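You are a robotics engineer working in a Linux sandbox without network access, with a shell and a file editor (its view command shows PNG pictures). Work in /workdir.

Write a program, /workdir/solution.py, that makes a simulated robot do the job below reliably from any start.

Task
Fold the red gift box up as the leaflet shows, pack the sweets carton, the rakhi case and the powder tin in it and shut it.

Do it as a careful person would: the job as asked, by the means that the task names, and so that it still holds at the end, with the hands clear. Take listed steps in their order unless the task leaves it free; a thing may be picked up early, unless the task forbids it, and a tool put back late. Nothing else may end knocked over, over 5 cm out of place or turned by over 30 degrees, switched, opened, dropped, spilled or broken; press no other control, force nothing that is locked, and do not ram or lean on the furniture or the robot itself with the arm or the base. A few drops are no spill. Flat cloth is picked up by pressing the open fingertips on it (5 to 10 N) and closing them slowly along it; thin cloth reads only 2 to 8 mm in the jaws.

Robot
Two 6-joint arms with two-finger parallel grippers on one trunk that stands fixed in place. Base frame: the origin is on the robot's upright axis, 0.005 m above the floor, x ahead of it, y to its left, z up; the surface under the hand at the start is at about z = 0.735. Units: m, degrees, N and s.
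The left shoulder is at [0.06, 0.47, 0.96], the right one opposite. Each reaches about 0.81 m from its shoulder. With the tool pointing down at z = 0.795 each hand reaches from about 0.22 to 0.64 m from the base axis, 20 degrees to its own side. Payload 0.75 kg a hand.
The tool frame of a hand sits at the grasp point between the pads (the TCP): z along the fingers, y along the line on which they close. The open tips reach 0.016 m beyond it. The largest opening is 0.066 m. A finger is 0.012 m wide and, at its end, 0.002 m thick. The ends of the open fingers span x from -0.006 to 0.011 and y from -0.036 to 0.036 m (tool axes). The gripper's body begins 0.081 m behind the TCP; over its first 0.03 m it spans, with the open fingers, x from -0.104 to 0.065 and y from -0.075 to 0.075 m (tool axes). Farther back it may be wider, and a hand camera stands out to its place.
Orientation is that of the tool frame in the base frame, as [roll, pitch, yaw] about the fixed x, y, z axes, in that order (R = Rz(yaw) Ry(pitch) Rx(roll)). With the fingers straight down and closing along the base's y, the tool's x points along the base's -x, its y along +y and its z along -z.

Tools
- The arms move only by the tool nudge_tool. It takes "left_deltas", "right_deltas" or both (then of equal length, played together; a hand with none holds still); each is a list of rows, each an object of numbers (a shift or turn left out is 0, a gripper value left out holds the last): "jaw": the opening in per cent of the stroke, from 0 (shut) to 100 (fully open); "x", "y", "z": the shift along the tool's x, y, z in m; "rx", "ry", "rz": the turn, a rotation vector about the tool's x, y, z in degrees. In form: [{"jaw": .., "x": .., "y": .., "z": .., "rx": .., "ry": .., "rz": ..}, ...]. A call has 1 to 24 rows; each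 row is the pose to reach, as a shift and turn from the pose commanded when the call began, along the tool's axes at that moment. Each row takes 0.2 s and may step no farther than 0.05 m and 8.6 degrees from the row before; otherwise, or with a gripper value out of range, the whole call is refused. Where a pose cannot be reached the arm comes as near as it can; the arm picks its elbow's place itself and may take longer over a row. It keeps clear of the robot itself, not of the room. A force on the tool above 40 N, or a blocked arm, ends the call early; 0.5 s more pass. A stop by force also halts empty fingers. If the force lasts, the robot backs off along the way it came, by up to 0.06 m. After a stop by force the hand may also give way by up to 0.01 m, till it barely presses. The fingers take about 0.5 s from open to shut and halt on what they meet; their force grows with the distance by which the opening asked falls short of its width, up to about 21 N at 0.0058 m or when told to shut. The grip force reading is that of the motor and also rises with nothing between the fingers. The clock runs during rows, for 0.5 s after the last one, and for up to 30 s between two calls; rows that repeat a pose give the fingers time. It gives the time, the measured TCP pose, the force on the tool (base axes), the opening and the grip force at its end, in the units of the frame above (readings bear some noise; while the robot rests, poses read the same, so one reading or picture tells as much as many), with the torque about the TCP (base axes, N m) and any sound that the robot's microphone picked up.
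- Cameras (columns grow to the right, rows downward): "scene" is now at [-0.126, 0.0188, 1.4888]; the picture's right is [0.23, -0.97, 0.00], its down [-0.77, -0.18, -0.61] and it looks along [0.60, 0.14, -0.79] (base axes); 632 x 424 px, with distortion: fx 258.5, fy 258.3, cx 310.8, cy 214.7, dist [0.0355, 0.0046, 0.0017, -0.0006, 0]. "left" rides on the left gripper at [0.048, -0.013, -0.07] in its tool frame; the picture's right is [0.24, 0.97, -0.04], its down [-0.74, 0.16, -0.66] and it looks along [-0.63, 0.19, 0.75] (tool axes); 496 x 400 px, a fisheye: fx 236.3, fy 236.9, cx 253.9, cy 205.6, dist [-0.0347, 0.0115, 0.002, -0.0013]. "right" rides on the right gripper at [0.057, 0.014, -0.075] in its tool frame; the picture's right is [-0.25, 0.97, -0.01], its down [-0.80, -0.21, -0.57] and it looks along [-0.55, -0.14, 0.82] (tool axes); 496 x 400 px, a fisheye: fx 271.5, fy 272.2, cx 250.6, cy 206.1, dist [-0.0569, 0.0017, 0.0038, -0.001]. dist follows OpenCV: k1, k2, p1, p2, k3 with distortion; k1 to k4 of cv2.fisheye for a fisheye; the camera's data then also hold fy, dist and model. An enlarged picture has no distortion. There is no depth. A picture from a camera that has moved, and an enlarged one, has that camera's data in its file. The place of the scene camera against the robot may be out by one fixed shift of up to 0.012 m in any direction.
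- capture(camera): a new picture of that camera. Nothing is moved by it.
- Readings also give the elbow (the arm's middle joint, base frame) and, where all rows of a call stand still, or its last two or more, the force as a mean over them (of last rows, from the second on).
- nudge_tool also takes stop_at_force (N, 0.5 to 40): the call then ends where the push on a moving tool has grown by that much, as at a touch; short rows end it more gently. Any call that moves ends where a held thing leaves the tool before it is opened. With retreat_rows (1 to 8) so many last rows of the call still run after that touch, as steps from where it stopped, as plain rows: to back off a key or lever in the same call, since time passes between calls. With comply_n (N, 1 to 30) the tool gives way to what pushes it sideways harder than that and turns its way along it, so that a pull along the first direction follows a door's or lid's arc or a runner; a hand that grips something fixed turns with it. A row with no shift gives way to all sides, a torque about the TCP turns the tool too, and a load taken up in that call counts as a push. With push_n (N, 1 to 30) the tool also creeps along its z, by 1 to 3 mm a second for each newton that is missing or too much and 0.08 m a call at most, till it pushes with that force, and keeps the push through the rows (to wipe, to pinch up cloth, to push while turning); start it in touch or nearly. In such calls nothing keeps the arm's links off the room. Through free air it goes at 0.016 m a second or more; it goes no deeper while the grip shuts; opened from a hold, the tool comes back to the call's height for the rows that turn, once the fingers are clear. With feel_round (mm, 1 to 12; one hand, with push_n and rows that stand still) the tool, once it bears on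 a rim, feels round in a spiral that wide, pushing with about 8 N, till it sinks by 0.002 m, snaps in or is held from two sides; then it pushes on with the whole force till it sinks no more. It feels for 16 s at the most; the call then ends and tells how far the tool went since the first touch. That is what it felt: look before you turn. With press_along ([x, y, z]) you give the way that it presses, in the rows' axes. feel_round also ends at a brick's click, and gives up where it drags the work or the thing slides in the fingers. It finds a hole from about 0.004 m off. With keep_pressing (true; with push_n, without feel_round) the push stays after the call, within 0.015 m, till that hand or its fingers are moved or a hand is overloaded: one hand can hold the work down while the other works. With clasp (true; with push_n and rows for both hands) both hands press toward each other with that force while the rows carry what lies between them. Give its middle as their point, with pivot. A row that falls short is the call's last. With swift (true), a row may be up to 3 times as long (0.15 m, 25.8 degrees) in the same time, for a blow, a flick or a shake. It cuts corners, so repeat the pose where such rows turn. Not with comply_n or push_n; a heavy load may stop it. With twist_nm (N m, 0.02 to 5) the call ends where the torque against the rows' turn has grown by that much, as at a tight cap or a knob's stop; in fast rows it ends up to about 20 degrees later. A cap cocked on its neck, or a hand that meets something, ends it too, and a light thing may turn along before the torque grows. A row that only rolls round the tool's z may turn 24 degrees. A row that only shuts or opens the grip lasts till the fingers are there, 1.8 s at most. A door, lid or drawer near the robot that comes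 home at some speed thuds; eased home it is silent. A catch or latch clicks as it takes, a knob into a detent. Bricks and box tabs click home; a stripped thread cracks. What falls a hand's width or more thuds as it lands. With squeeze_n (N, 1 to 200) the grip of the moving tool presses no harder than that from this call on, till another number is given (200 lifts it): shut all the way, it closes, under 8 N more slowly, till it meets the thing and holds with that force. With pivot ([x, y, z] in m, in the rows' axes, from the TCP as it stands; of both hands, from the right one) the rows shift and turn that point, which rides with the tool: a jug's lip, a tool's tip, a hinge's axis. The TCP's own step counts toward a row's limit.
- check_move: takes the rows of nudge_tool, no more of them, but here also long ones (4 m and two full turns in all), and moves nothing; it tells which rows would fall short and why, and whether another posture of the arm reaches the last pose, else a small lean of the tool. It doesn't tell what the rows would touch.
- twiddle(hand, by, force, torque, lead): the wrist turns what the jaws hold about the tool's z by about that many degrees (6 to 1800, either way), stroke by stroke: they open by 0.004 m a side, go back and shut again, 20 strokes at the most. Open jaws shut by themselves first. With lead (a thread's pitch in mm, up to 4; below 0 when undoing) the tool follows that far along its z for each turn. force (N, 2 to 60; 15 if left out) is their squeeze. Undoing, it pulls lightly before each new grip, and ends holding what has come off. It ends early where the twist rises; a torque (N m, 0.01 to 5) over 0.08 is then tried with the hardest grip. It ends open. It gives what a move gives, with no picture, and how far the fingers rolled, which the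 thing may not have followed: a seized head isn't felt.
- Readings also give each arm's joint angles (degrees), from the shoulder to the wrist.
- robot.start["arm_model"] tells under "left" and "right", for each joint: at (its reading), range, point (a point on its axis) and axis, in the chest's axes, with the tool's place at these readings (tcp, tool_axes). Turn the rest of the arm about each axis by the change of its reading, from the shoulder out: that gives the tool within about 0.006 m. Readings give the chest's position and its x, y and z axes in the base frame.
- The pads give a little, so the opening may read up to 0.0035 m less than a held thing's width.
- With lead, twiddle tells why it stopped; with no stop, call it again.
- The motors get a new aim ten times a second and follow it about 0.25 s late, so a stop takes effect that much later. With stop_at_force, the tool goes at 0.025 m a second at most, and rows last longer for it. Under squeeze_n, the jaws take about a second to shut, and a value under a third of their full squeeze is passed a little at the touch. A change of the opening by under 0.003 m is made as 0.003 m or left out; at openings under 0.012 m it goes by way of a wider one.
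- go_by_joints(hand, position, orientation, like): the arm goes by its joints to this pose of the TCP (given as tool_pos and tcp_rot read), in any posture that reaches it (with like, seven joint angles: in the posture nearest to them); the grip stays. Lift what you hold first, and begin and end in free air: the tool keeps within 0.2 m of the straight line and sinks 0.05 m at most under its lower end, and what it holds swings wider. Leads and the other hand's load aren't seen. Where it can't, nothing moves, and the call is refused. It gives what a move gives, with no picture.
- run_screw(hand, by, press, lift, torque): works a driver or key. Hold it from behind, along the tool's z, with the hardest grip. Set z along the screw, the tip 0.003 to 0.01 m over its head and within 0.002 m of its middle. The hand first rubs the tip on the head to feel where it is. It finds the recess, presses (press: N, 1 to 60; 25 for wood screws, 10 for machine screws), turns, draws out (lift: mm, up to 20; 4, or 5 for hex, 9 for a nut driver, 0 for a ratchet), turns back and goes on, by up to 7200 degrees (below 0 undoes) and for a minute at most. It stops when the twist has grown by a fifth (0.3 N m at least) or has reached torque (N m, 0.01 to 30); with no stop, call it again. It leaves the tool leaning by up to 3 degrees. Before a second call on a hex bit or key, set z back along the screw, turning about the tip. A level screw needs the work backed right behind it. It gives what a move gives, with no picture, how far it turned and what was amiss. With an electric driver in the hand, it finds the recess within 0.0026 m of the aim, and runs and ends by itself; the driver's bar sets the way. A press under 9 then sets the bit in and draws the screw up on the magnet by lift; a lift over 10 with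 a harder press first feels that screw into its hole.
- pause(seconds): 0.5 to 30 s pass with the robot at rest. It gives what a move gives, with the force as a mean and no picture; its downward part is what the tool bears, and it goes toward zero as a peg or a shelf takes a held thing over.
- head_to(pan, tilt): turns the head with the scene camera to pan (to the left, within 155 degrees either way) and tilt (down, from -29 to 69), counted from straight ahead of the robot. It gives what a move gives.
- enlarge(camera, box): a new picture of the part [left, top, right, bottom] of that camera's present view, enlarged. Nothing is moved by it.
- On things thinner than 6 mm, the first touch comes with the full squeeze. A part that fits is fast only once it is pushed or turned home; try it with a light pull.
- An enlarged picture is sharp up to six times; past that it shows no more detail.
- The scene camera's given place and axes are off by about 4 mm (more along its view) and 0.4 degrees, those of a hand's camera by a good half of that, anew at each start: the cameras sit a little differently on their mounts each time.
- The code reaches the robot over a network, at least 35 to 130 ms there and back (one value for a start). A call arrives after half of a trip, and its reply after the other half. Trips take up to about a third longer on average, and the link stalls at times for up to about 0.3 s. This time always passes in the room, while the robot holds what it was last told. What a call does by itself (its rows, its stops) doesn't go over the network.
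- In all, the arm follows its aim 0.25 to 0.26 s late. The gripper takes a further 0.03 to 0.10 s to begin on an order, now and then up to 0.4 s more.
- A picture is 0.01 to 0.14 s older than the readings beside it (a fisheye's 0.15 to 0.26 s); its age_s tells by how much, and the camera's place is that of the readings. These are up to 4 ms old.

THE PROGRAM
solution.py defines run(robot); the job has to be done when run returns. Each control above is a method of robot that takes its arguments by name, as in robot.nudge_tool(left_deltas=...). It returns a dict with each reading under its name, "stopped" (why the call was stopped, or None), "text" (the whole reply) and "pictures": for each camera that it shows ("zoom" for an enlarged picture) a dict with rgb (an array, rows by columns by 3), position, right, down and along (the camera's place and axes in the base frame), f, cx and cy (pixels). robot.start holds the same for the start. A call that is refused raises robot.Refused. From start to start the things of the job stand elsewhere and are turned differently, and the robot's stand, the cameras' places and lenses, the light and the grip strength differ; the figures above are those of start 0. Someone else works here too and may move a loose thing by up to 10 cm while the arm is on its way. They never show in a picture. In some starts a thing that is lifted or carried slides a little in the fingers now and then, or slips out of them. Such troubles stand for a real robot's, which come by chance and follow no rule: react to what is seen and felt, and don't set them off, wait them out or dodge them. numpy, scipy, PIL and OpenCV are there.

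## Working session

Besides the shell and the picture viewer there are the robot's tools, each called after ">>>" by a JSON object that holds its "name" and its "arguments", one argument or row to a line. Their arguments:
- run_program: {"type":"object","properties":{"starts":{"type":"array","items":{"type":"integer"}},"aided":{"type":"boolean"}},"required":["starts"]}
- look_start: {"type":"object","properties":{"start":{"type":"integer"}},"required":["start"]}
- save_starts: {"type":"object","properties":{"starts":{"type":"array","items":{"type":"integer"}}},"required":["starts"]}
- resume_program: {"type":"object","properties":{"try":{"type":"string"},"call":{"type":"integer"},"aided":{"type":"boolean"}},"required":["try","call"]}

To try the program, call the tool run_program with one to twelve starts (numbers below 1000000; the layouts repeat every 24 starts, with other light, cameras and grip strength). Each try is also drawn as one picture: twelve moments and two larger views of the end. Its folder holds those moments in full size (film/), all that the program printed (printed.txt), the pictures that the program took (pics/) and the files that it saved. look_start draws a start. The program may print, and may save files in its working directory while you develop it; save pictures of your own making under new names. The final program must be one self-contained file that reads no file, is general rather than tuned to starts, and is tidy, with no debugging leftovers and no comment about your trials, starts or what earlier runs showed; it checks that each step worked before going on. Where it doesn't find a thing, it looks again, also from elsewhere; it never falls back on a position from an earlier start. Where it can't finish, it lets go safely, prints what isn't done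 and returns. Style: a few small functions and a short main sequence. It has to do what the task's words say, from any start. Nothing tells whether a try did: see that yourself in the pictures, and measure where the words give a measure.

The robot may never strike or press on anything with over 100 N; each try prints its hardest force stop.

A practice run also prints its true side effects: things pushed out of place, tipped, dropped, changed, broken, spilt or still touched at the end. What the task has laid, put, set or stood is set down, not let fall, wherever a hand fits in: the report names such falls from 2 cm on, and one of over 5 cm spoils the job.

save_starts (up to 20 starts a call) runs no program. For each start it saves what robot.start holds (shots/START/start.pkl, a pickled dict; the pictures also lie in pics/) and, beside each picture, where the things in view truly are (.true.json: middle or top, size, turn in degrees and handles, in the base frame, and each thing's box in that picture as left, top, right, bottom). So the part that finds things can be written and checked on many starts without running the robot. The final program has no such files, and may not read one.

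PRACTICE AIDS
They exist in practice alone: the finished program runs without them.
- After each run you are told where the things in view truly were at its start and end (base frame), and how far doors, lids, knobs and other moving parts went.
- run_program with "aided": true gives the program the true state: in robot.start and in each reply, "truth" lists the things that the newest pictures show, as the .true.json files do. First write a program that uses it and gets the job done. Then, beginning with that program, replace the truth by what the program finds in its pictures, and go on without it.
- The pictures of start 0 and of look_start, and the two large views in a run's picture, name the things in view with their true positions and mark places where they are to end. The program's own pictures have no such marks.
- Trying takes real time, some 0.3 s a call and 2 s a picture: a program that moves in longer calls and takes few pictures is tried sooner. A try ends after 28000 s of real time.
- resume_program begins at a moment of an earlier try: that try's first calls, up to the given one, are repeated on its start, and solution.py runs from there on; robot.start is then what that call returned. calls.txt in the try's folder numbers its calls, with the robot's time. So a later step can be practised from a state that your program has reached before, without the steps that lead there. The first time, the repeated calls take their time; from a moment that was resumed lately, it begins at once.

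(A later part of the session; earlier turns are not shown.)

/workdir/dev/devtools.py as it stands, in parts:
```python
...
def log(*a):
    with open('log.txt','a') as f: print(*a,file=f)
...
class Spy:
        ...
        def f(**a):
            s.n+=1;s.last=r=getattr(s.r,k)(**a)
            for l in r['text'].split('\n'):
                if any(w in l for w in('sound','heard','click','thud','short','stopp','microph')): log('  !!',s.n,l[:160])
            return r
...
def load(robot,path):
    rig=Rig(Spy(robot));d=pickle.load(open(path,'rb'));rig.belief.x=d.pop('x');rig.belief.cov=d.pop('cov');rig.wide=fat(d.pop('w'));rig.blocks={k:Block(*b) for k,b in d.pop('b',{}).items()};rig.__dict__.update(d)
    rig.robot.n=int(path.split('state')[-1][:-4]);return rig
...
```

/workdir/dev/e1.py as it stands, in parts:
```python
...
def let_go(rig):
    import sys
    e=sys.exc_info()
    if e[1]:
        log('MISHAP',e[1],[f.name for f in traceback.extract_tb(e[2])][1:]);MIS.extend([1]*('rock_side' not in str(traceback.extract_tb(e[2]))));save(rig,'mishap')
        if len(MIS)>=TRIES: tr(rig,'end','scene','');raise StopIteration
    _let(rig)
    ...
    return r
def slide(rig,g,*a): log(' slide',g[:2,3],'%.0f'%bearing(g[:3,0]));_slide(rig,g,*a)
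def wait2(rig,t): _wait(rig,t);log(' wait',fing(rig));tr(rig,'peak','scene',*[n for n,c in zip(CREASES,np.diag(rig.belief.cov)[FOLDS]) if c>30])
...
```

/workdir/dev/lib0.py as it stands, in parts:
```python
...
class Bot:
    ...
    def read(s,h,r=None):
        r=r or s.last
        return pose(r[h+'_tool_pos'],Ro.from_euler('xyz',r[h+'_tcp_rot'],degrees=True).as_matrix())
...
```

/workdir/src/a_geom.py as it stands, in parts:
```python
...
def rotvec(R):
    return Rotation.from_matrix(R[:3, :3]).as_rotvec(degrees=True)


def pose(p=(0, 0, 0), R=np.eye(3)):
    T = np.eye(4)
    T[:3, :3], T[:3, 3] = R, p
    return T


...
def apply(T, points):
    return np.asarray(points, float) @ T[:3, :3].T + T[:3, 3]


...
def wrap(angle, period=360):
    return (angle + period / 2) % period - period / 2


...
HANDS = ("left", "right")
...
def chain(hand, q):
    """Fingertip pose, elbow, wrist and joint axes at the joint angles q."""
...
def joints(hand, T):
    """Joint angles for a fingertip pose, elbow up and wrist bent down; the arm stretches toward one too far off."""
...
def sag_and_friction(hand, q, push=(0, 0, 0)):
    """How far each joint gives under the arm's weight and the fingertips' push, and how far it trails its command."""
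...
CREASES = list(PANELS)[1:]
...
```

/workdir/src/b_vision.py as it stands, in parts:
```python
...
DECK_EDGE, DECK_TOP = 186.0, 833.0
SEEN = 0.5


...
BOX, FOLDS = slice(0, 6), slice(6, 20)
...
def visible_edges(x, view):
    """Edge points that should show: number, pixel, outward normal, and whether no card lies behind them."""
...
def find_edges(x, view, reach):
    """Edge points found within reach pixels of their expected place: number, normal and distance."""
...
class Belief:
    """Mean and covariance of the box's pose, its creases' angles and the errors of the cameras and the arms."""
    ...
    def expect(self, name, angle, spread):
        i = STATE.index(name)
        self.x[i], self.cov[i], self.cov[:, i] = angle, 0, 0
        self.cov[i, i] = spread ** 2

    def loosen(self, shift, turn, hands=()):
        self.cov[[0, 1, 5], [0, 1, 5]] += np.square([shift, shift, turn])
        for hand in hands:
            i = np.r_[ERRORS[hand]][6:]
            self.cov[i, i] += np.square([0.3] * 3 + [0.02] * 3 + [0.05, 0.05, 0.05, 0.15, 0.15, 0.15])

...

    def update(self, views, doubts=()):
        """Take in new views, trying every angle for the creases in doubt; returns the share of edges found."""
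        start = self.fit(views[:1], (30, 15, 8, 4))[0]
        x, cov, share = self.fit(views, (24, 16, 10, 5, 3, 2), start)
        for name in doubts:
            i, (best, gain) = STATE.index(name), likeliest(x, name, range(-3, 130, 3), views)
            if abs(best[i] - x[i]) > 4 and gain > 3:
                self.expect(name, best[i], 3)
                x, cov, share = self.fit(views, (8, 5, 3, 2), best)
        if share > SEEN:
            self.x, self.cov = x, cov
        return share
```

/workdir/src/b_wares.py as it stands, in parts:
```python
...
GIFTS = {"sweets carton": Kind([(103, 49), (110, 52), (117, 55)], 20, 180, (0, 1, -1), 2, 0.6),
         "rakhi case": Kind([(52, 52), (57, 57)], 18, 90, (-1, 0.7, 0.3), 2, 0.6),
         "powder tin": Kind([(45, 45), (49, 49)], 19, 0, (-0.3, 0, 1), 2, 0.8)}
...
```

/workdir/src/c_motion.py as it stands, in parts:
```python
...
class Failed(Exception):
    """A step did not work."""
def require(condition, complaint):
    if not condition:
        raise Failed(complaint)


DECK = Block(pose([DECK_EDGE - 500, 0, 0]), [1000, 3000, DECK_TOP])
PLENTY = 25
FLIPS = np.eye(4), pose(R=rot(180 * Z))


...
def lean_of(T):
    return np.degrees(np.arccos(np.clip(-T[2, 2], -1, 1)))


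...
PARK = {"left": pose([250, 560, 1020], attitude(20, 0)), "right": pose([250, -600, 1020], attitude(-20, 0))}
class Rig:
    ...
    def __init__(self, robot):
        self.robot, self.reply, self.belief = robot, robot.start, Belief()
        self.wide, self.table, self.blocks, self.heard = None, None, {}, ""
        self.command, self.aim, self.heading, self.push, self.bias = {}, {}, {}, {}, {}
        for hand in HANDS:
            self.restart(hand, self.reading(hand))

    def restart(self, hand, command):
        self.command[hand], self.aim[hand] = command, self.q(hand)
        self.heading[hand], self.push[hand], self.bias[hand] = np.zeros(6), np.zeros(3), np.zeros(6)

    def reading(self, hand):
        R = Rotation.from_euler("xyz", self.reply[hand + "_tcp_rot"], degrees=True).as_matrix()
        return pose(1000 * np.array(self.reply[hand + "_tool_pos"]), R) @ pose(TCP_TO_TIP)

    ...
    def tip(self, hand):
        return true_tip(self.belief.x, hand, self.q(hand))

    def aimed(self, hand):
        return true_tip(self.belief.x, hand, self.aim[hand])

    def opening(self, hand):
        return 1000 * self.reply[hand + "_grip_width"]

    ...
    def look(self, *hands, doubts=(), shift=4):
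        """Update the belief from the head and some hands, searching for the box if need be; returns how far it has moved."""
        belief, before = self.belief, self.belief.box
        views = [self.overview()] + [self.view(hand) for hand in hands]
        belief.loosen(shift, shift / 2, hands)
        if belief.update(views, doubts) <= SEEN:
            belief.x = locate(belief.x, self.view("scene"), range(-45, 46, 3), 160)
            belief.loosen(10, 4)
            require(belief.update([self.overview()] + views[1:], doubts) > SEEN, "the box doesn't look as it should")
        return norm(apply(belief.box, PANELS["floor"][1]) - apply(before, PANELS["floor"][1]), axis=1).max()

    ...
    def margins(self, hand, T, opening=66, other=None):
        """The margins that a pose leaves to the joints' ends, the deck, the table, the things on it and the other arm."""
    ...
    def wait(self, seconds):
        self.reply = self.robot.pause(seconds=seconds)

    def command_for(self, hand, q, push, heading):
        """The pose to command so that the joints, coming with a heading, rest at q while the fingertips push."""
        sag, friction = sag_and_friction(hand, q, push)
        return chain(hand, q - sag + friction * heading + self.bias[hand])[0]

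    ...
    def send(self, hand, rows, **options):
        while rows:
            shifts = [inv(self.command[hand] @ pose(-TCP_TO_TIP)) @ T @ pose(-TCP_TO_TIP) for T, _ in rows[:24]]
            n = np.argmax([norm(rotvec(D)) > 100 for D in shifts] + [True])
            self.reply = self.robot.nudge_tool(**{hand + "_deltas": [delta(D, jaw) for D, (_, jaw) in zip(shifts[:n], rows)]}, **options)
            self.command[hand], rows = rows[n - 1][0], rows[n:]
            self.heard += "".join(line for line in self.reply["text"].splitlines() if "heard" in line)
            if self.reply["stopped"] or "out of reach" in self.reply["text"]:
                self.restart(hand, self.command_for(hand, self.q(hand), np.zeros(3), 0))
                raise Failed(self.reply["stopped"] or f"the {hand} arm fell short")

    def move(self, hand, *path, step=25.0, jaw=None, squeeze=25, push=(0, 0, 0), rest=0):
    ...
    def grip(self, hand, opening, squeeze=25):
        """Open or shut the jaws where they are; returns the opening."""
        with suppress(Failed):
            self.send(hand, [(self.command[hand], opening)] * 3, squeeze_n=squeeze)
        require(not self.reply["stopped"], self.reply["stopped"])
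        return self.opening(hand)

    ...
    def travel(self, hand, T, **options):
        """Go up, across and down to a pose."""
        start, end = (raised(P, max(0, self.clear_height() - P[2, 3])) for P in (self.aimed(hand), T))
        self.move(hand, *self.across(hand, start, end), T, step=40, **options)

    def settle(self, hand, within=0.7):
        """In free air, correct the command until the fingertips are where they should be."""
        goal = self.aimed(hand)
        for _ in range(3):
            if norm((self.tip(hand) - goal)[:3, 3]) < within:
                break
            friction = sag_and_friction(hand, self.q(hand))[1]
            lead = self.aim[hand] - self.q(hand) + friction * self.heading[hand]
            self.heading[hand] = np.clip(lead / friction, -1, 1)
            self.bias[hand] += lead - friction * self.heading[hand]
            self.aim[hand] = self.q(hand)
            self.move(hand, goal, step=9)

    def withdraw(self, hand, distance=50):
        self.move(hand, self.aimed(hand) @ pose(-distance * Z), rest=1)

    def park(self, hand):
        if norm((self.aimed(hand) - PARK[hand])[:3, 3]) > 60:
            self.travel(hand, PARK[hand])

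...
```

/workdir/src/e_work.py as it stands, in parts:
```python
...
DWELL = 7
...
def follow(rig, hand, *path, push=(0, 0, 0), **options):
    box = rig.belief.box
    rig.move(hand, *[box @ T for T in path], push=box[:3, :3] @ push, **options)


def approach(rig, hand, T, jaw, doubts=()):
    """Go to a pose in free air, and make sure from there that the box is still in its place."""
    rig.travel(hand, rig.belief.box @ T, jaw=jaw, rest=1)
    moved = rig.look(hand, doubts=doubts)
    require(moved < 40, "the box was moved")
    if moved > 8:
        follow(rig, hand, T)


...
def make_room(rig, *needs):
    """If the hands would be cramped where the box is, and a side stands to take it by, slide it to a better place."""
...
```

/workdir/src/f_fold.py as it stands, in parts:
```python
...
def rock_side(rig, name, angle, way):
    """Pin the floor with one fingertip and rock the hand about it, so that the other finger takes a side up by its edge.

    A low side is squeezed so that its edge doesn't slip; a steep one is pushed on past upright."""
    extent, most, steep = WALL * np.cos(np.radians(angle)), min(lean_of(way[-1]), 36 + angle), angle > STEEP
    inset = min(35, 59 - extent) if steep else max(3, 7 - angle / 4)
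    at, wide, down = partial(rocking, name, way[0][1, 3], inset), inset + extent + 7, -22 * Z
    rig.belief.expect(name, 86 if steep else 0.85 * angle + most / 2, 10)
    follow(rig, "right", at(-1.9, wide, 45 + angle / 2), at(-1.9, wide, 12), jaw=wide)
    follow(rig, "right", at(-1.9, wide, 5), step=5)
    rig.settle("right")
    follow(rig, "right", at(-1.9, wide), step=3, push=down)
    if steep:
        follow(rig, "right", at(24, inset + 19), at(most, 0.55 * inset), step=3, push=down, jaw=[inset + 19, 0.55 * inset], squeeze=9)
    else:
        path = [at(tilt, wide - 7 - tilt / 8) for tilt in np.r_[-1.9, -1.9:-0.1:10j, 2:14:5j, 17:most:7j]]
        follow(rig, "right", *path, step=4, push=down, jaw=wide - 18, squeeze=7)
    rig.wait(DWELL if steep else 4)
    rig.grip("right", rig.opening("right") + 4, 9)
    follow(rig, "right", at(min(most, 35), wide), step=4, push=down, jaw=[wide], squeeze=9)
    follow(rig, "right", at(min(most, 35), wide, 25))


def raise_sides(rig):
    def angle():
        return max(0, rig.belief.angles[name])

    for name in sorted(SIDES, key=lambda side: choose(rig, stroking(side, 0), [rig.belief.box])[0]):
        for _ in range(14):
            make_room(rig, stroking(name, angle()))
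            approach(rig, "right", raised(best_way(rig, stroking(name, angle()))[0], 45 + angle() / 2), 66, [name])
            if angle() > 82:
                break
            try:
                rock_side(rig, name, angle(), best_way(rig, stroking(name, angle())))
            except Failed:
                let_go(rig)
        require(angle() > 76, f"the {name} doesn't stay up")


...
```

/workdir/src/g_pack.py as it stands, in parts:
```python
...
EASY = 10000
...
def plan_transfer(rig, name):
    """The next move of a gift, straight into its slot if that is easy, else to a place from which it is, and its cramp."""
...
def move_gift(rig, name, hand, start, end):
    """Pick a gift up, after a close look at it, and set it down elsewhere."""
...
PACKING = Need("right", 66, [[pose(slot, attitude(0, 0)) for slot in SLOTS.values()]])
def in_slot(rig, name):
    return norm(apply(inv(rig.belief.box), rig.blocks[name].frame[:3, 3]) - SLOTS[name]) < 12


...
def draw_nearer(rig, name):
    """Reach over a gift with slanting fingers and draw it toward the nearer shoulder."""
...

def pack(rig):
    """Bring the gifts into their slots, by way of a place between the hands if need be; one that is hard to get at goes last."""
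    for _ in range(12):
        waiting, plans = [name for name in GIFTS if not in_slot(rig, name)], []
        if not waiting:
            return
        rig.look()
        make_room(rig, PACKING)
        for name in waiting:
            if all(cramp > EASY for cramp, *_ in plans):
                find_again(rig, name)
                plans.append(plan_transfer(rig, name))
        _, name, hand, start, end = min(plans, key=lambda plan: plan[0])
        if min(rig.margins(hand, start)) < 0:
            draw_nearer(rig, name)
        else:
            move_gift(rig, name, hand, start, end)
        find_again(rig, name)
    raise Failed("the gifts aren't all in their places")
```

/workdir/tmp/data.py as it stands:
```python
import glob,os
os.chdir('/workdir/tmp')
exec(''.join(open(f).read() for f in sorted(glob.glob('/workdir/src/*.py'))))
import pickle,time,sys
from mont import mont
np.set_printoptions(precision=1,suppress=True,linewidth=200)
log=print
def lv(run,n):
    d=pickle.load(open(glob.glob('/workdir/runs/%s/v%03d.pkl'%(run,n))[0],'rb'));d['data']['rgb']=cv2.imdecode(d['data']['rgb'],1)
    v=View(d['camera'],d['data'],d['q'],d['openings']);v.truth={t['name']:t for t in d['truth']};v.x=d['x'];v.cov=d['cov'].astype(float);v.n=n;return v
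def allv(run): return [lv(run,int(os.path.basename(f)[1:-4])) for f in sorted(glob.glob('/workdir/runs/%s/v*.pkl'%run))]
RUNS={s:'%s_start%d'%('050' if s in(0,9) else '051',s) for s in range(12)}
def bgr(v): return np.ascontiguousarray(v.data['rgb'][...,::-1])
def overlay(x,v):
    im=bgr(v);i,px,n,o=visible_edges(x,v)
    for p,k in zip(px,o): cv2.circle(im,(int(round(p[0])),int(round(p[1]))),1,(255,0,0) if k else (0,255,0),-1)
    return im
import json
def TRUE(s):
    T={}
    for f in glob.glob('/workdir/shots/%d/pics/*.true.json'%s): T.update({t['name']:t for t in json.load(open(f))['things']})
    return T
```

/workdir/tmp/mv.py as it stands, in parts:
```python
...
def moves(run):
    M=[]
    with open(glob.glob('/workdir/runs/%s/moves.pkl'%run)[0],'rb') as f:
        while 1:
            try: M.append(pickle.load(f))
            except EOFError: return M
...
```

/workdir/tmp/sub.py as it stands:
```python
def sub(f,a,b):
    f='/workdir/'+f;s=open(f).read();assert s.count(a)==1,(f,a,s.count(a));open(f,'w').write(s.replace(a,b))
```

```bash
cd /workdir && cat tmp/mv.py; cat > tmp/t1.py <<'E'
exec(open('/workdir/tmp/mv.py').read())
for m in moves('068_start0'):
    if 38<=m['n']<=62 or 118<m['n']<132:
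        qc=joints(m['h'],m['cmd'])
        print(m['n'],m['fn'][-4:-1],'aim-q',(m['aim']-m['q']).round(1),'bias',m['bias'].round(1),'w%.1f F%.1f'%(1000*m['r']['grip_width'],m['r']['grasp_force']),np.round(m['r']['force']),chain(m['h'],m['q'])[0][:3,3].round(0))
E
python3 tmp/t1.py | sed "s/'//g;s/  */ /g"
```

```text
exec(open('/workdir/tmp/data.py').read())
def moves(run):
    M=[]
    with open(glob.glob('/workdir/runs/%s/moves.pkl'%run)[0],'rb') as f:
        while 1:
            try: M.append(pickle.load(f))
            except EOFError: return M
def torque(m):
    h=m['h'];T,el,wr,ax=chain(h,m['q']);tcp=apply(T,-TCP_TO_TIP);F=np.array(m['r'].get('mean force',m['r']['force']))
    return np.cross(ax,tcp-np.array([SHOULDER[h]]*2+[el]+[wr]*3))@F/1000+ax@m['r']['moment']
38 [rock_side, follow, move] aim-q [ 0.1 0. -0.9 -0.1 0.1 0.1] bias [0. 0. 0. 0. 0. 0.] w66.1 F0.1 [-12. -9. 3.] [ 504. -122. 736.]
39 [rock_side, settle, move] aim-q [ 0.1 -0.4 0.8 0. -0.5 -0.1] bias [ 0. 0. -0.1 0. 0. 0. ] w66.1 F0.0 [-13. -11. 2.] [ 508. -119. 740.]
40 [rock_side, settle, move] aim-q [ 0. 0.1 -0.1 0.1 0.2 0.2] bias [ 0.1 0. -0.1 0. -0.1 0. ] w66.1 F0.1 [17. 13. -6.] [ 508. -120. 740.]
41 [rock_side, settle, move] aim-q [-0.1 -0. 0.1 0.1 0.1 -0. ] bias [ 0.1 0. -0.1 0. -0.1 0. ] w66.1 F0.2 [ 2. 1. -2.] [ 507. -118. 740.]
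42 [rock_side, follow, move] aim-q [-0.2 -0.1 0.3 -0. 0.2 -0.1] bias [ 0.1 0. -0.1 0. -0.1 0. ] w65.5 F0.0 [ 9. 6. 22.] [ 507. -117. 735.]
44 [rock_side, follow, move] aim-q [-0. 0.1 -0.5 0.4 0.4 -0.4] bias [ 0.1 0. -0.1 0. -0.1 0. ] w45.8 F0.0 [5. 4. 9.] [ 490. -122. 750.]
47 [rock_side, grip2, grip] aim-q [-0.1 0.1 -0.5 1.7 0.4 -1.3] bias [ 0.1 0. -0.1 0. -0.1 0. ] w47.9 F0.0 [ 1. 0. -1.] [ 492. -122. 751.]
48 [rock_side, follow, move] aim-q [-0. 0.5 -2.4 8. 2.2 -7.7] bias [0. 0. 0. 0. 0. 0.] w59.8 F0.1 [-2. -4. 35.] [ 496. -122. 754.]
49 [rock_side, follow, move] aim-q [-0.2 -0.6 -3.3 7.3 2.5 -7.9] bias [0. 0. 0. 0. 0. 0.] w66.1 F0.0 [ 6. 6. -8.] [ 489. -127. 763.]
50 [approach, travel, move] aim-q [ 0.1 1.3 -7.6 0.3 5.7 -0.1] bias [0. 0. 0. 0. 0. 0.] w66.1 F0.0 [1. 1. 4.] [ 491. -132. 766.]
53 [approach, follow, move] aim-q [ 0.1 1.3 -7. 0. 5.2 -0.1] bias [0. 0. 0. 0. 0. 0.] w66.1 F0.1 [13. 9. -4.] [ 478. -138. 769.]
54 [rock_side, follow, move] aim-q [ 0.2 2.1 -6.4 0.1 3.9 -0.3] bias [0. 0. 0. 0. 0. 0.] w59.8 F0.0 [-12. -9. 21.] [ 485. -138. 737.]
55 [rock_side, follow, move] aim-q [ 0.2 2.5 -5.8 0.1 3.7 -0.3] bias [0. 0. 0. 0. 0. 0.] w59.5 F0.0 [-14. -11. 27.] [ 488. -136. 736.]
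56 [rock_side, settle, move] aim-q [ 0.2 0.4 -1.6 0.2 1.8 -0.5] bias [ 0. 2.5 -5. 0.1 3.3 -0.3] w59.8 F0.0 [-15. -12. 22.] [ 497. -130. 736.]
57 [rock_side, settle, move] aim-q [ 0.2 -0.5 0.3 0.1 -0.3 -0.5] bias [ 0.2 2.9 -6.6 0.3 5.1 -0.8] w60.5 F0.0 [-12. -10. 18.] [ 497. -130. 737.]
58 [rock_side, settle, move] aim-q [ 0.3 -0.2 -0.1 0.1 -0.1 0.1] bias [ 0.5 2.9 -6.6 0.5 5.1 -1.3] w61.6 F0.1 [7. 4. 6.] [ 496. -130. 737.]
59 [rock_side, follow, move] aim-q [ 0.3 0.4 -0.4 0.2 -0.1 0.1] bias [ 0.5 2.9 -6.6 0.5 5.1 -1.3] w61.6 F0.0 [0. 1. 3.] [ 497. -130. 737.]
61 [let_go, grip2, grip] aim-q [-0. -0.1 0.1 -0.1 -0.2 -0. ] bias [0. 0. 0. 0. 0. 0.] w65.1 F0.2 [-4. -3. 2.] [ 497. -129. 737.]
62 [let_go, withdraw, move] aim-q [ 0.4 2.9 -6.2 0.4 5.4 -1.5] bias [0. 0. 0. 0. 0. 0.] w65.5 F0.0 [13. 10. -6.] [ 498. -137. 775.]
119 [rock_side, follow, move] aim-q [-0. -0.3 0.9 -0.1 -0.6 -0.1] bias [ 0.1 0.1 -0.4 0. 0.2 0.1] w66.1 F0.0 [1. 1. 3.] [ 480. -124. 748.]
120 [rock_side, follow, move] aim-q [-0. -0.5 1. -0.1 -0.5 -0.1] bias [ 0.1 0.1 -0.4 0. 0.2 0.1] w66.1 F0.0 [-1. 0. 4.] [ 481. -124. 740.]
121 [rock_side, settle, move] aim-q [ 0. -0.4 -0.1 -0.1 0.1 0.1] bias [ 0. 0.1 0.6 0. -0.3 -0. ] w66.1 F0.0 [14. 11. -5.] [ 478. -127. 736.]
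122 [rock_side, settle, move] aim-q [ 0. -0. 0. 0.2 -0. 0. ] bias [ 0. -0.3 0.6 -0. -0.3 -0. ] w66.1 F0.0 [ 1. 1. -6.] [ 480. -127. 740.]
123 [rock_side, settle, move] aim-q [ 0. 0.4 -0.2 -0.2 0.4 0.1] bias [ 0. -0.3 0.6 -0. -0.3 0. ] w66.1 F0.0 [14. 11. -5.] [ 481. -125. 743.]
124 [rock_side, follow, move] aim-q [ 0. 0.4 -0.8 -0. 0.8 -0. ] bias [ 0. -0.3 0.6 -0. -0.3 0. ] w65.8 F0.0 [11. 8. 22.] [ 479. -126. 735.]
125 [rock_side, follow, move] aim-q [ 0.2 0.2 -0.3 1.1 0.2 0. ] bias [ 0. -0.3 0.6 -0. -0.3 0. ] w17.5 F1.1 [-0. -1. 2.] [ 449. -133. 741.]
127 [let_go, grip2, grip] aim-q [ 0.3 0.2 0.2 0.1 -0. 0.4] bias [0. 0. 0. 0. 0. 0.] w27.6 F0.1 [0. 1. 3.] [ 453. -133. 744.]
128 [let_go, withdraw, move] aim-q [ 0.1 -0.5 0.3 0.8 -0.1 -0.4] bias [0. 0. 0. 0. 0. 0.] w28.3 F0.2 [ 5. 6. -7.] [ 426. -136. 770.]
130 [park, travel, move] aim-q [-1. 0.7 -0.9 0.2 1. -1.2] bias [0. 0. 0. 0. 0. 0.] w28.0 F0.1 [-4. 4. -6.] [ 257. -596. 1018.]
```

```bash
cd /workdir && cat > tmp/t1.py <<'E'
exec(open('/workdir/tmp/mv.py').read())
def cf(m,q=None,push=None,hd=None):
    q=m['q'];s,f=sag_and_friction(m['h'],q,m['push'] if push is None else push);return chain(m['h'],q-s+f*(m['heading'] if hd is None else hd))[0]
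def sh(A,B): return (A-B)[:3,3].round(1),rotvec(A[:3,:3]@B[:3,:3].T).round(1)
M={m['n']:m for m in moves('068_start0')}
before=M[47]['cmd'];restart=cf(M[47],push=np.zeros(3),hd=0)
print('before-restart',*sh(before,restart),' reading-restart',*sh(chain('right',M[47]['q'])[0],restart))
for n in 49,50,53:
    true47=cf(M[n])@inv(M[n]['cmd'])@restart
    print(n,'true47-restart',*sh(true47,restart))
# all standing opens under push: offset afterwards
for run in sorted(glob.glob('/workdir/runs/06[5-8]*')):
    try: L=moves(os.path.basename(run))
    except Exception: continue
    for i,m in enumerate(L[:-3]):
        if m['fn'][-4:-1]==['rock_side','grip2','grip']:
            k=L[i+3];true=cf(k)@inv(k['cmd']@inv(chain('right',k['aim'])[0])@chain('right',k['aim']-k['bias'])[0])@m['cmd']
            print(run[-10:],m['n'],'F %.1f'%L[i-1]['r']['grasp_force'],'fz %.0f>%.0f'%(L[i-1]['r']['force'][2],m['r']['force'][2]),'dq',(m['q']-L[i-1]['q']).round(1),'off',*sh(true,m['cmd']))
E
python3 tmp/t1.py | sed "s/'//g;s/  */ /g" | head -70
```

```text
before-restart [-12.4 -9.9 -23. ] [-1.9 2.7 -0.4] reading-restart [ -4.8 -4.9 -13.5] [-1.1 1.1 -0.1]
49 true47-restart [ -8.6 -6.1 -17.6] [ 0.1 -0.2 0.2]
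50 true47-restart [-11.9 -12.2 -24.6] [-0.6 0.3 -0.2]
53 true47-restart [-12.4 -10.9 -22.4] [-0.3 0.4 -0.1]
066_start8 45 F 0.0 fz 12>2 dq [-0.1 -0.1 -0.1 -0.4 -0.1 -0.3] off [ 1.3 -1.2 0.5] [-0.2 -0.1 -0.2]
066_start8 60 F 6.6 fz 25>24 dq [ 0.1 0. 0. -0.4 0.2 0.1] off [-3.7 -3.8 -2.7] [-0.4 0.6 -0. ]
066_start8 76 F 0.2 fz 24>24 dq [ 0. 0. 0. -0.3 0.3 0.1] off [-2.8 -3.4 -0.9] [-0.2 0.5 -0.6]
066_start8 90 F 3.9 fz 25>25 dq [ 0.1 0.1 -0. -0.3 0.3 -0. ] off [1.9 1. 1.9] [-0.1 -0.1 0.2]
066_start8 118 F 8.5 fz 24>26 dq [ 0. -0. -0. 0.1 -0. 0.4] off [1.7 0.3 0.6] [-0. 0. 0.]
066_start8 130 F 5.4 fz 24>23 dq [ 0. 0.3 -0.4 0. 0.7 0.2] off [ 0.7 -0.8 0.1] [-0. 0. 0.]
066_start8 145 F 0.0 fz 18>20 dq [-0. 0. -0. 0.1 0.2 0. ] off [0.6 3.3 0.3] [ 0. -0.5 0.3]
066_start8 159 F 5.7 fz 28>29 dq [-0. 0.1 -0.1 0.1 0.2 -0. ] off [0.6 0.1 0.2] [ 0. -0.3 0.2]
066_start9 45 F 0.0 fz 19>20 dq [-0.1 0.2 -0.2 0.1 0.4 -0.1] off [-0.5 0. 0.2] [ 0.2 0.1 -0. ]
066_start9 60 F 5.9 fz 28>27 dq [ 0. 0.1 -0.1 0. 0.1 0.1] off [-1.8 -1. 0.8] [0. 0. 0.]
066_start9 75 F 8.1 fz 28>28 dq [-0. 0. -0.1 0. 0.1 -0. ] off [ 0.2 -1.1 -0.7] [-0.1 0.1 -0.2]
066_start9 107 F 0.1 fz 22>23 dq [-0. 0.2 -0.3 0.1 0.6 0.1] off [-0.5 -0.5 -0.6] [ 0.3 0. -0.3]
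066_start9 122 F 4.9 fz 26>26 dq [-0. 0.2 -0.2 0.1 0.4 0.1] off [-1.1 0.7 -0.1] [-0.1 0.2 -0. ]
066_start9 141 F 0.1 fz 12>14 dq [-0.1 -0.1 0.1 -1.2 -0. 0.9] off [ 1. -1.7 1.2] [-0.1 0. -0.1]
066_start9 157 F 0.0 fz 13>14 dq [-0. -0. 0.2 -1.6 0.1 1.4] off [0.8 1.3 0.4] [ 0.1 0.3 -0.3]
066_start9 170 F 7.3 fz 30>26 dq [ 0.1 0. 0.2 -0.8 0.4 0.3] off [ 0.9 -0.1 -0.6] [-0. -0. -0.1]
066_start9 185 F 0.1 fz 25>25 dq [ 0. 0. 0. -0.1 0.1 -0.2] off [-2.5 -1.4 -2.4] [0. 0. 0.]
066_start9 199 F 5.0 fz 24>25 dq [ 0. 0. 0.1 -0.7 0.3 0.5] off [ 1.8 -0. -0.3] [ 0.1 -0.3 -0.1]
068_start0 47 F 0.0 fz 9>-1 dq [ 0.1 -0. -0. -1.2 0.1 0.9] off [-12.1 -12.4 -24.5] [-0.6 0.3 -0.2]
068_start0 83 F 5.8 fz 17>14 dq [-0. -0.1 0. 0.2 -0.1 -0.3] off [-1.5 -4.1 -4.3] [-0.4 0.4 -0.3]
068_start0 100 F 6.4 fz 23>22 dq [ 0.1 0.1 0.1 -1.2 0.1 0.9] off [-0.7 -1.9 -3.2] [-0.2 0.1 -0.1]
068_start0 113 F 0.1 fz 28>26 dq [-0. 0. 0.1 -0.7 -0.1 0.5] off [-1.1 -1.1 -3.2] [-0.2 0. -0.1]
068_start0 158 F 2.2 fz 21>23 dq [ 0.2 0.1 0.3 -1.5 0.4 1. ] off [ 2.4 -0.5 -0.9] [ 0.2 -0.5 -0. ]
068_start0 188 F 6.5 fz 23>4 dq [ 0. 0. -0.1 0.3 0.3 0.1] off [-0.6 -0.5 -0.5] [-0.2 -0.2 -0.3]
068_start0 204 F 6.4 fz 23>22 dq [ 0. 0.2 -0.2 0. 0.3 -0.2] off [ 0.4 -1.4 -0.4] [-0.1 0.1 -0.1]
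068_start0 220 F 0.0 fz 20>5 dq [-0.1 0.3 -0.5 0.4 1.1 -0. ] off [ 0.6 0.1 -2.5] [ 0. -0.1 0. ]
068_start0 232 F 3.8 fz 22>23 dq [-0.1 0.2 -0.2 0.2 0.2 -0.1] off [-0.6 1.6 0.1] [ 0.1 -0. 0.3]
068_start2 46 F 5.8 fz 24>25 dq [-0. -0. 0. -0.2 -0.1 -0.1] off [ 0.9 -1.3 -0.8] [-0. -0.2 -0.1]
068_start2 62 F 4.7 fz 25>24 dq [ 0.1 0.1 0. -0.7 0.2 0.4] off [-1. -2.3 -0.9] [-0.3 -0. 0.1]
068_start2 78 F 0.1 fz 23>23 dq [ 0. 0. 0.1 -0.5 0.1 0.2] off [-2.5 -2.8 -3.1] [-0.3 0.1 -0. ]
068_start2 92 F 3.8 fz 22>24 dq [ 0.1 0. 0.1 -0.6 0.1 0.4] off [ 0.1 -1.1 -0.9] [ 0.2 0.2 -0.3]
068_start2 110 F 0.0 fz 19>20 dq [-0. 0. -0.1 0.2 0.3 0.1] off [-0.7 1.6 -0.8] [-0. 0. -0.3]
068_start2 124 F 5.6 fz 24>23 dq [ 0.1 -0. 0. 0.1 0.1 0.5] off [ 0.1 0.2 -0.1] [ 0. -0.1 -0.2]
068_start2 136 F 0.0 fz 20>22 dq [-0. 0. 0. 0.3 0.1 0. ] off [-0.1 -0.4 -0.6] [ 0. -0. 0.]
068_start2 151 F 3.8 fz 24>24 dq [-0.1 0.3 -0.4 0.2 0.5 0. ] off [-0.5 3.2 1.1] [0.4 0. 0.4]
```

```bash
cd /workdir && cat tmp/st.py; cat > tmp/t1.py <<'E'
exec(open('/workdir/tmp/st.py').read())
ims=[]
for run,n in ('068_start2',442),('068_start0',647),('068_start0',391),('068_start0',671):
    v=lv(run,n);x=pickle.load(open(sorted(glob.glob('/workdir/runs/%s/state*.pkl'%run),key=lambda f:(int(f.split('state')[-1][:-4])-n)%10000)[0],'rb'))['x']
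    im=cv2.resize(bgr(v),None,fx=2,fy=2);i,px,nn,o=visible_edges(x,v);fi,_,miss,_=find_edges(x,v,2);good=set(fi[abs(miss)<1.2])
    for k,p,oo in zip(i,px,o): cv2.circle(im,(int(round(2*p[0]+.5)),int(round(2*p[1]+.5))),2,((0,255,0) if k in good else (255,0,0) if oo else (0,255,255)),-1)
    c=(2*px.mean(0)).astype(int);im=np.pad(im,((300,300),(300,300),(0,0)))[c[1]+300-200:c[1]+300+200,c[0]:c[0]+600];ims.append(im)
    g=np.isin(i,list(good));print(run,n,im.shape,'outline',g[o].mean().round(2),o.sum(),'inner',g[~o].mean().round(2),(~o).sum())
cv2.imwrite('/workdir/tmp/o.png',np.vstack([np.hstack(ims[:2]),np.hstack(ims[2:])]))
E
python3 tmp/t1.py
```

```text
__name__='x';exec(open('/workdir/dev/fake.py').read())
def state(run,n):
    d=pickle.load(open(glob.glob('/workdir/runs/%s/state%d.pkl'%(run,n))[0],'rb'));rig=Rig(Fake());rig.reply=dict(rig.reply);rig.t=0
    rig.belief.x=d.pop('x');rig.belief.cov=d.pop('cov');d.pop('w');rig.blocks={k:Block(*b) for k,b in d.pop('b').items()};rig.__dict__.update(d);return rig
def show(rig,tag,need,box=None,other=None):
    box=rig.belief.box if box is None else box
    for i,way in enumerate(need.ways):
        for f,F in enumerate(FLIPS):
            m=np.min([rig.margins(need.hand,box@T@F,need.opening,other) for T in way],0);print(tag,i,f,*['%s %.0f'%(w,v) for w,v in zip(WHY+list(rig.blocks)+['arm'],m) if v<25],'|',joints(need.hand,box@way[-1]@F).round())
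068_start2 442 (400, 600, 3) outline 0.54 522 inner 0.5 553
068_start0 647 (400, 600, 3) outline 0.76 143 inner 0.41 354Traceback (most recent call last):
  File "/workdir/tmp/t1.py", line 4, in <module>
    v=lv(run,n);x=pickle.load(open(sorted(glob.glob('/workdir/runs/%s/state*.pkl'%run),key=lambda f:(int(f.split('state')[-1][:-4])-n)%10000)[0],'rb'))['x']
  File "<string>", line 9, in lv
IndexError: list index out of range
```

```bash
cd /workdir && ls runs/068_start0/v39* runs/068_start0/v67* runs/068_start2/v44* | tr '\n' ' '; sed -i "s/('068_start2',442),('068_start0',647),('068_start0',391),('068_start0',671)/('068_start2',442),('068_start0',646),('068_start0',392),('068_start0',673)/" tmp/t1.py; python3 tmp/t1.py
```

```text
runs/068_start0/v390.pkl runs/068_start0/v392.pkl runs/068_start0/v393.pkl runs/068_start0/v396.pkl runs/068_start0/v397.pkl runs/068_start0/v670.pkl runs/068_start0/v673.pkl runs/068_start0/v674.pkl runs/068_start0/v675.pkl runs/068_start0/v676.pkl runs/068_start2/v442.pkl runs/068_start2/v443.pkl runs/068_start2/v444.pkl runs/068_start2/v446.pkl runs/068_start2/v449.pkl 068_start2 442 (400, 600, 3) outline 0.54 522 inner 0.5 553
068_start0 646 (400, 600, 3) outline 0.53 424 inner 0.59 552
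068_start0 392 (400, 600, 3) outline 0.81 390 inner 0.68 350
068_start0 673 (400, 600, 3) outline 0.88 415 inner 0.45 327
```

View /workdir/tmp/o.png

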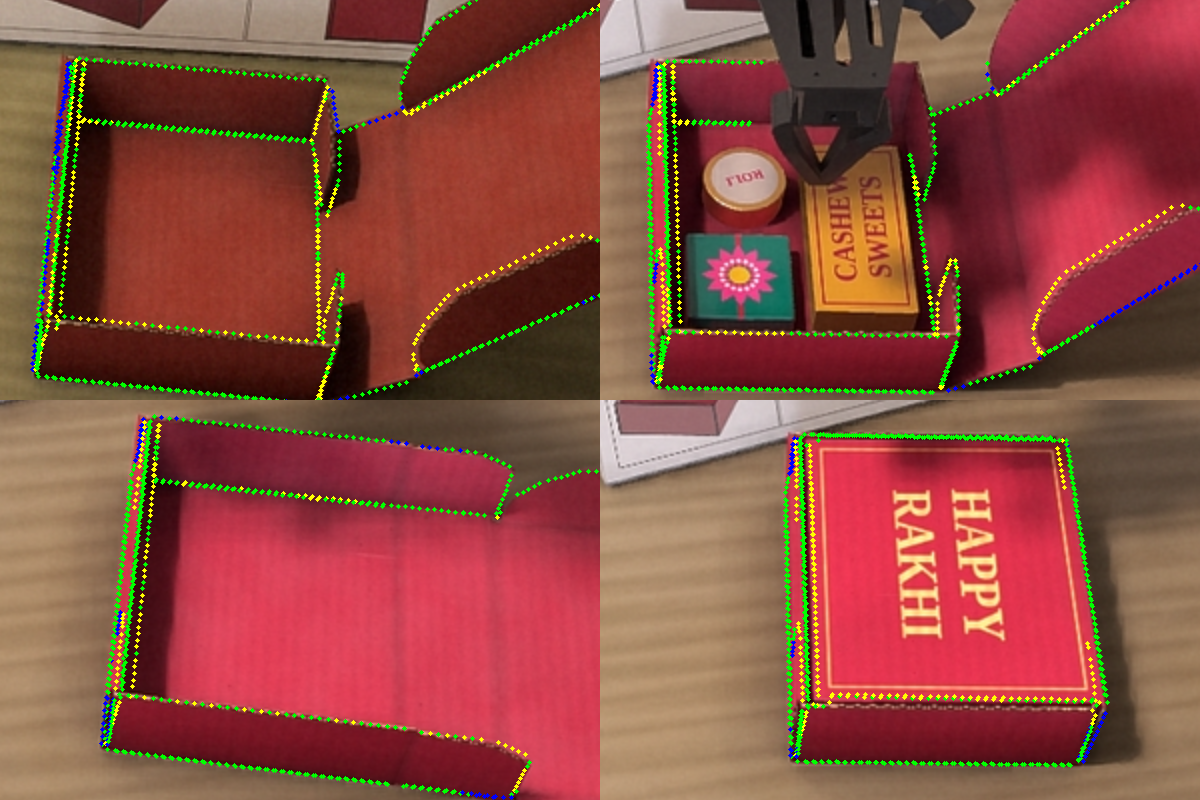

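```bash
cd /workdir
python3 - <<'E'
exec(open('tmp/sub.py').read())
sub('src/c_motion.py','''            if self.reply["stopped"] or "out of reach" in self.reply["text"]:
                self.restart(hand, self.command_for(hand, self.q(hand), np.zeros(3), 0))
                raise Failed(self.reply["stopped"] or f"the {hand} arm fell short")
''','''            resting, short = self.command_for(hand, self.q(hand), np.zeros(3), 0), "out of reach" in self.reply["text"]
            if self.reply["stopped"] or short and not np.allclose(shifts, np.eye(4)):
                self.restart(hand, resting)
                raise Failed(self.reply["stopped"] or f"the {hand} arm fell short")
            if short:  # a strained wrist gives way as the jaws open
                self.command[hand] = pose(self.command[hand][:3, 3], resting[:3, :3])
''')
sub('src/c_motion.py','''        with suppress(Failed):
            self.send(hand, [(self.command[hand], opening)] * 3, squeeze_n=squeeze)
        require(not self.reply["stopped"], self.reply["stopped"])
''','''        self.send(hand, [(self.command[hand], opening)] * 3, squeeze_n=squeeze)
''')
sub('src/c_motion.py','''        goal = self.aimed(hand)
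        for _ in range(3):
            if norm((self.tip(hand) - goal)[:3, 3]) < within:
                break
''','''        goal = self.aimed(hand)
        require(self.lag(hand) < ASTRAY, f"the {hand} hand isn't where it was sent")
        for _ in range(3):
            if self.lag(hand) < within:
                break
''')
sub('src/c_motion.py','''    def opening(self, hand):''','''    def lag(self, hand):
        return norm((self.tip(hand) - self.aimed(hand))[:3, 3])

    def opening(self, hand):''')
sub('src/c_motion.py','''PLENTY = 25
''','''PLENTY = 25
ASTRAY = 13
''')
sub('src/c_motion.py','''    def park(self, hand):
        if norm((self.aimed(hand) - PARK[hand])[:3, 3]) > 60:
''','''    def parked(self, hand):
        return norm((self.aimed(hand) - PARK[hand])[:3, 3]) < 60

    def park(self, hand):
        if not self.parked(hand):
''')
sub('src/c_motion.py','''    for hand in HANDS:
        for _ in range(3):
            with suppress(Failed, rig.robot.Refused):
                if norm((rig.aimed(hand) - PARK[hand])[:3, 3]) > 60:
                    rig.grip(hand, rig.opening(hand) + 10 * (rig.opening(hand) > 0.4))
                    rig.withdraw(hand, 40)
''','''    for hand in HANDS:
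        with suppress(Failed, rig.robot.Refused):
            if not rig.parked(hand) and rig.opening(hand) > 0.4:
                rig.grip(hand, rig.opening(hand) + 16)
    for hand in HANDS[::-1]:
        for _ in range(3):
            with suppress(Failed, rig.robot.Refused):
                if not rig.parked(hand):
                    rig.withdraw(hand, 40)
''')
sub('src/e_work.py','''    rig.travel(hand, rig.belief.box @ T, jaw=jaw, rest=1)
''','''    rig.travel(hand, rig.belief.box @ T, jaw=jaw, rest=1)
    rig.settle(hand, ASTRAY)
''')
s=open('src/f_fold.py').read()
a=s.index('    if steep:\n        follow(rig, "right", at(24');b=s.index('def raise_sides')
s=s[:a]+'''    try:
        if steep:
            follow(rig, "right", at(24, inset + 19), at(most, 0.55 * inset), step=3, push=down, jaw=[inset + 19, 0.55 * inset], squeeze=9)
        else:
            path = [at(tilt, wide - 7 - tilt / 8) for tilt in np.r_[-1.9, -1.9:-0.1:10j, 2:14:5j, 17:most:7j]]
            follow(rig, "right", *path, step=4, push=down, jaw=wide - 18, squeeze=7)
        rig.wait(DWELL if steep else 4)
    finally:
        rig.grip("right", rig.opening("right") + 4, 9)
        tilt = min(lean_of(rig.aimed("right")), 35)
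        follow(rig, "right", at(tilt, wide), step=4, push=down, jaw=[wide], squeeze=9)
        follow(rig, "right", at(tilt, wide, 25))


'''+s[b:]
open('src/f_fold.py','w').write(s)
sub('src/b_vision.py','''        self.cov[[0, 1, 5], [0, 1, 5]] += np.square([shift, shift, turn])
''','''        """Allow for the box having slid, its creases having crept and some arms having taken another posture."""
        self.cov[[0, 1, 5], [0, 1, 5]] += np.square([shift, shift, turn])
        self.cov[FOLDS, FOLDS] += 0.3 * np.diag(self.x[FOLDS] > 5)
''')
sub('src/b_vision.py','''    def update(self, views, doubts=()):
        """Take in new views, trying every angle for the creases in doubt; returns the share of edges found."""''','''    def update(self, views, doubts=(), enough=SEEN):
        """Take in new views, trying every angle for the creases in doubt; returns the share of edges found."""''')
sub('src/b_vision.py','''range(-3, 130, 3), views)''','''range(-3, 91, 3), views)''')
sub('src/b_vision.py','''        if share > SEEN:
            self.x, self.cov = x, cov''','''        if share > enough:
            self.x, self.cov = x, cov''')
sub('src/b_vision.py','''SEEN = 0.5
''','''SEEN, FOUND = 0.5, 0.38
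''')
sub('src/c_motion.py','''views[1:], doubts) > SEEN, "the box''','''views[1:], doubts, FOUND) > FOUND, "the box''')
s=open('src/g_pack.py').read()
a=s.index('def pack(rig)')
s=s[:a]+'''def easiest_move(rig, names):
    plans = []
    for name in names:
        if all(cramp > EASY for cramp, *_ in plans):
            find_again(rig, name)
            plans.append(plan_transfer(rig, name))
    return min(plans, key=lambda plan: plan[0])[1:]


def pack(rig):
    """Set the gifts down in their slots, by way of a place between the hands if need be."""
    waiting = [name for name in GIFTS if not in_slot(rig, name)]
    for _ in range(20):
        if not waiting:
            return
        rig.look()
        make_room(rig, PACKING)
        name, hand, start, end = easiest_move(rig, waiting)
        try:
            if min(rig.margins(hand, start)) < 0:
                draw_nearer(rig, name)
            else:
                move_gift(rig, name, hand, start, end)
        except Failed:
            let_go(rig)
        else:
            find_again(rig, name)
            if in_slot(rig, name):
                waiting.remove(name)
    raise Failed("the gifts aren't all in their places")
'''
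open('src/g_pack.py','w').write(s)
sub('dev/e1.py',"""('rock_side' not in str(traceback.extract_tb(e[2])))""","""(not any(w in str(traceback.extract_tb(e[2])) for w in('rock_side','move_gift')))""")
sub('dev/e1.py',"""def slide(rig,g,*a):""","""def gifts(rig): return ' '.join('%s%s%.0f/%s'%(t['name'][0],apply(inv(rig.belief.box),1000*np.array(t['centre'])).round().astype(int),wrap(t['yaw']-rig.belief.x[5]),t.get('tilt')) for t in rig.robot.last.get('truth',[]) if t['name'] in GIFTS)
_fa=find_again
def find_again(rig,n):
    try: _fa(rig,n)
    finally: log('  found',rig.robot.n,n[0],apply(inv(rig.belief.box),rig.blocks[n].frame[:3,3]).round(),'true',gifts(rig))
def slide(rig,g,*a):""")
E
cat > tmp/t2.py <<'E'
exec(open('/workdir/tmp/st.py').read())
for run,n in ('068_start2',442),('068_start0',552),('068_start0',597):
    v=lv(run,n);b=Belief();b.x=v.x.copy();b.cov=v.cov.copy();b.expect('front',89.7,1)
    for k in range(3):
        b.loosen(4,2);print(run,n,round(b.update([v]),2),b.x[[0,1,5]],b.x[FOLDS].round())
print(CREASES)
E
python3 tmp/t2.py; ./rs 068_start2 443 7 99 2
```

```text
068_start2 442 0.72 [ 432.  -197.8  -11.3] [89. 90. 90. 35. 13. 62. 93. 90. 84. 89. 91. 90. 84. 88.]
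068_start2 442 0.72 [ 432.1 -197.5  -11.3] [89. 90. 90. 35. 13. 62. 93. 90. 84. 89. 91. 90. 84. 88.]
068_start2 442 0.73 [ 432.1 -197.4  -11.3] [90. 90. 90. 35. 13. 62. 93. 90. 84. 89. 91. 90. 84. 88.]
068_start0 552 0.68 [ 426.4 -172.5   -5.5] [90. 90. 90. 34. 21. 63. 92. 90. 85. 86. 88. 89. 84. 88.]
068_start0 552 0.7 [ 426.4 -172.5   -5.5] [90. 90. 90. 33. 21. 63. 92. 90. 86. 86. 88. 89. 84. 88.]
068_start0 552 0.69 [ 426.5 -172.6   -5.5] [90. 90. 90. 33. 21. 63. 92. 90. 86. 86. 88. 89. 84. 88.]
068_start0 597 0.66 [ 425.9 -173.    -5.6] [90. 89. 89. 33. 21. 63. 92. 90. 85. 86. 88. 89. 84. 88.]
068_start0 597 0.65 [ 425.9 -173.    -5.6] [90. 89. 89. 33. 21. 63. 92. 90. 85. 86. 88. 89. 84. 88.]
068_start0 597 0.65 [ 425.9 -173.    -5.6] [90. 89. 89. 33. 21. 63. 92. 90. 85. 86. 88. 89. 84. 88.]
['front', 'rim', 'inner', 'back', 'lid', 'flap', 'far side', 'far front ear', 'far back ear', 'far wing', 'near side', 'near front ear', 'near back ear', 'near wing']
```

>>> {"name": "resume_program", "arguments": {
  "try": "068_start2",
  "call": 443,
  "aided": true
}}

```text
start 2: the program ran to its end; ended at 1087 s after 188 calls; force stops 0; side effects: none; picture: runs/069_start2/film.png
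truly, at the start (base frame, m): red gift box middle [0.39, -0.144, 0.749], turned 159.0 degrees; sweets carton middle [0.426, 0.279, 0.768], turned 176.0 degrees; red gift box inside top [0.39, -0.146, 0.75], turned 159.0 degrees; rakhi case middle [0.433, 0.182, 0.766], turned 115.0 degrees; powder tin middle [0.46, 0.099, 0.766], turned 164.0 degrees; red gift box right side middle [0.281, -0.103, 0.749], turned to -0.0 degrees (shut 90.0, open 0.0); small project board middle [0.445, 0.197, 0.753], turned 24.0 degrees; red gift box right front ear middle [0.317, -0.008, 0.749], turned to -0.0 degrees (shut 90.0, open 0.0); red gift box front wall middle [0.426, -0.05, 0.749], turned to -0.0 degrees (shut 90.0, open 0.0); red gift box wall top middle [0.436, -0.024, 0.749], turned to -0.0 degrees (shut 90.0, open 0.0); red gift box inner wall middle [0.446, 0.002, 0.749], turned to -0.0 degrees (shut 90.0, open 0.0); red gift box right back ear middle [0.246, -0.196, 0.749], turned to 0.0 degrees (shut 90.0, open 0.0); red gift box back wall middle [0.354, -0.238, 0.749], turned to -0.0 degrees (shut 90.0, open 0.0); red gift box left side middle [0.5, -0.186, 0.749], turned to -0.0 degrees (shut 90.0, open 0.0); red gift box left front ear middle [0.536, -0.091, 0.749], turned to -0.0 degrees (shut 90.0, open 0.0); red gift box left back ear middle [0.464, -0.279, 0.749], turned to 0.0 degrees (shut 90.0, open 0.0)
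truly, at the end (base frame, m): red gift box middle [0.431, -0.196, 0.749], turned 169.0 degrees; sweets carton middle [0.425, -0.229, 0.761], turned 169.0 degrees; red gift box inside top [0.431, -0.197, 0.75], turned 169.0 degrees; rakhi case middle [0.409, -0.159, 0.759], turned 169.0 degrees; powder tin middle [0.473, -0.176, 0.759], turned -69.0 degrees; red gift box right back ear middle [0.355, -0.255, 0.775], turned to 89.5 degrees (shut 90.0, open 0.0); red gift box back wall middle [0.417, -0.27, 0.775], turned to 87.6 degrees (shut 90.0, open 0.0)
truly, parts that move: red gift box right side turns from 90 (shut) to 0 (open) degrees: -0 at the start, -0 to 142.9 on the way, 89.2 at the end; red gift box right front ear turns from 90 (shut) to 0 (open) degrees: -0 at the start, -10.7 to 142.1 on the way, 89.6 at the end; red gift box front wall turns from 90 (shut) to 0 (open) degrees: -0 at the start, -2.3 to 91.5 on the way, 89.5 at the end; red gift box wall top turns from 90 (shut) to 0 (open) degrees: -0 at the start, -4.2 to 90.7 on the way, 89.3 at the end; red gift box inner wall turns from 90 (shut) to 0 (open) degrees: -0 at the start, -0 to 126.5 on the way, 89.9 at the end; red gift box right back ear turns from 90 (shut) to 0 (open) degrees: 0 at the start, -10.6 to 142.5 on the way, 89.5 at the end; red gift box back wall turns from 90 (shut) to 0 (open) degrees: -0 at the start, -2.2 to 87.6 on the way, 87.6 at the end; red gift box left side turns from 90 (shut) to 0 (open) degrees: -0 at the start, -0 to 143.1 on the way, 89.7 at the end
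```

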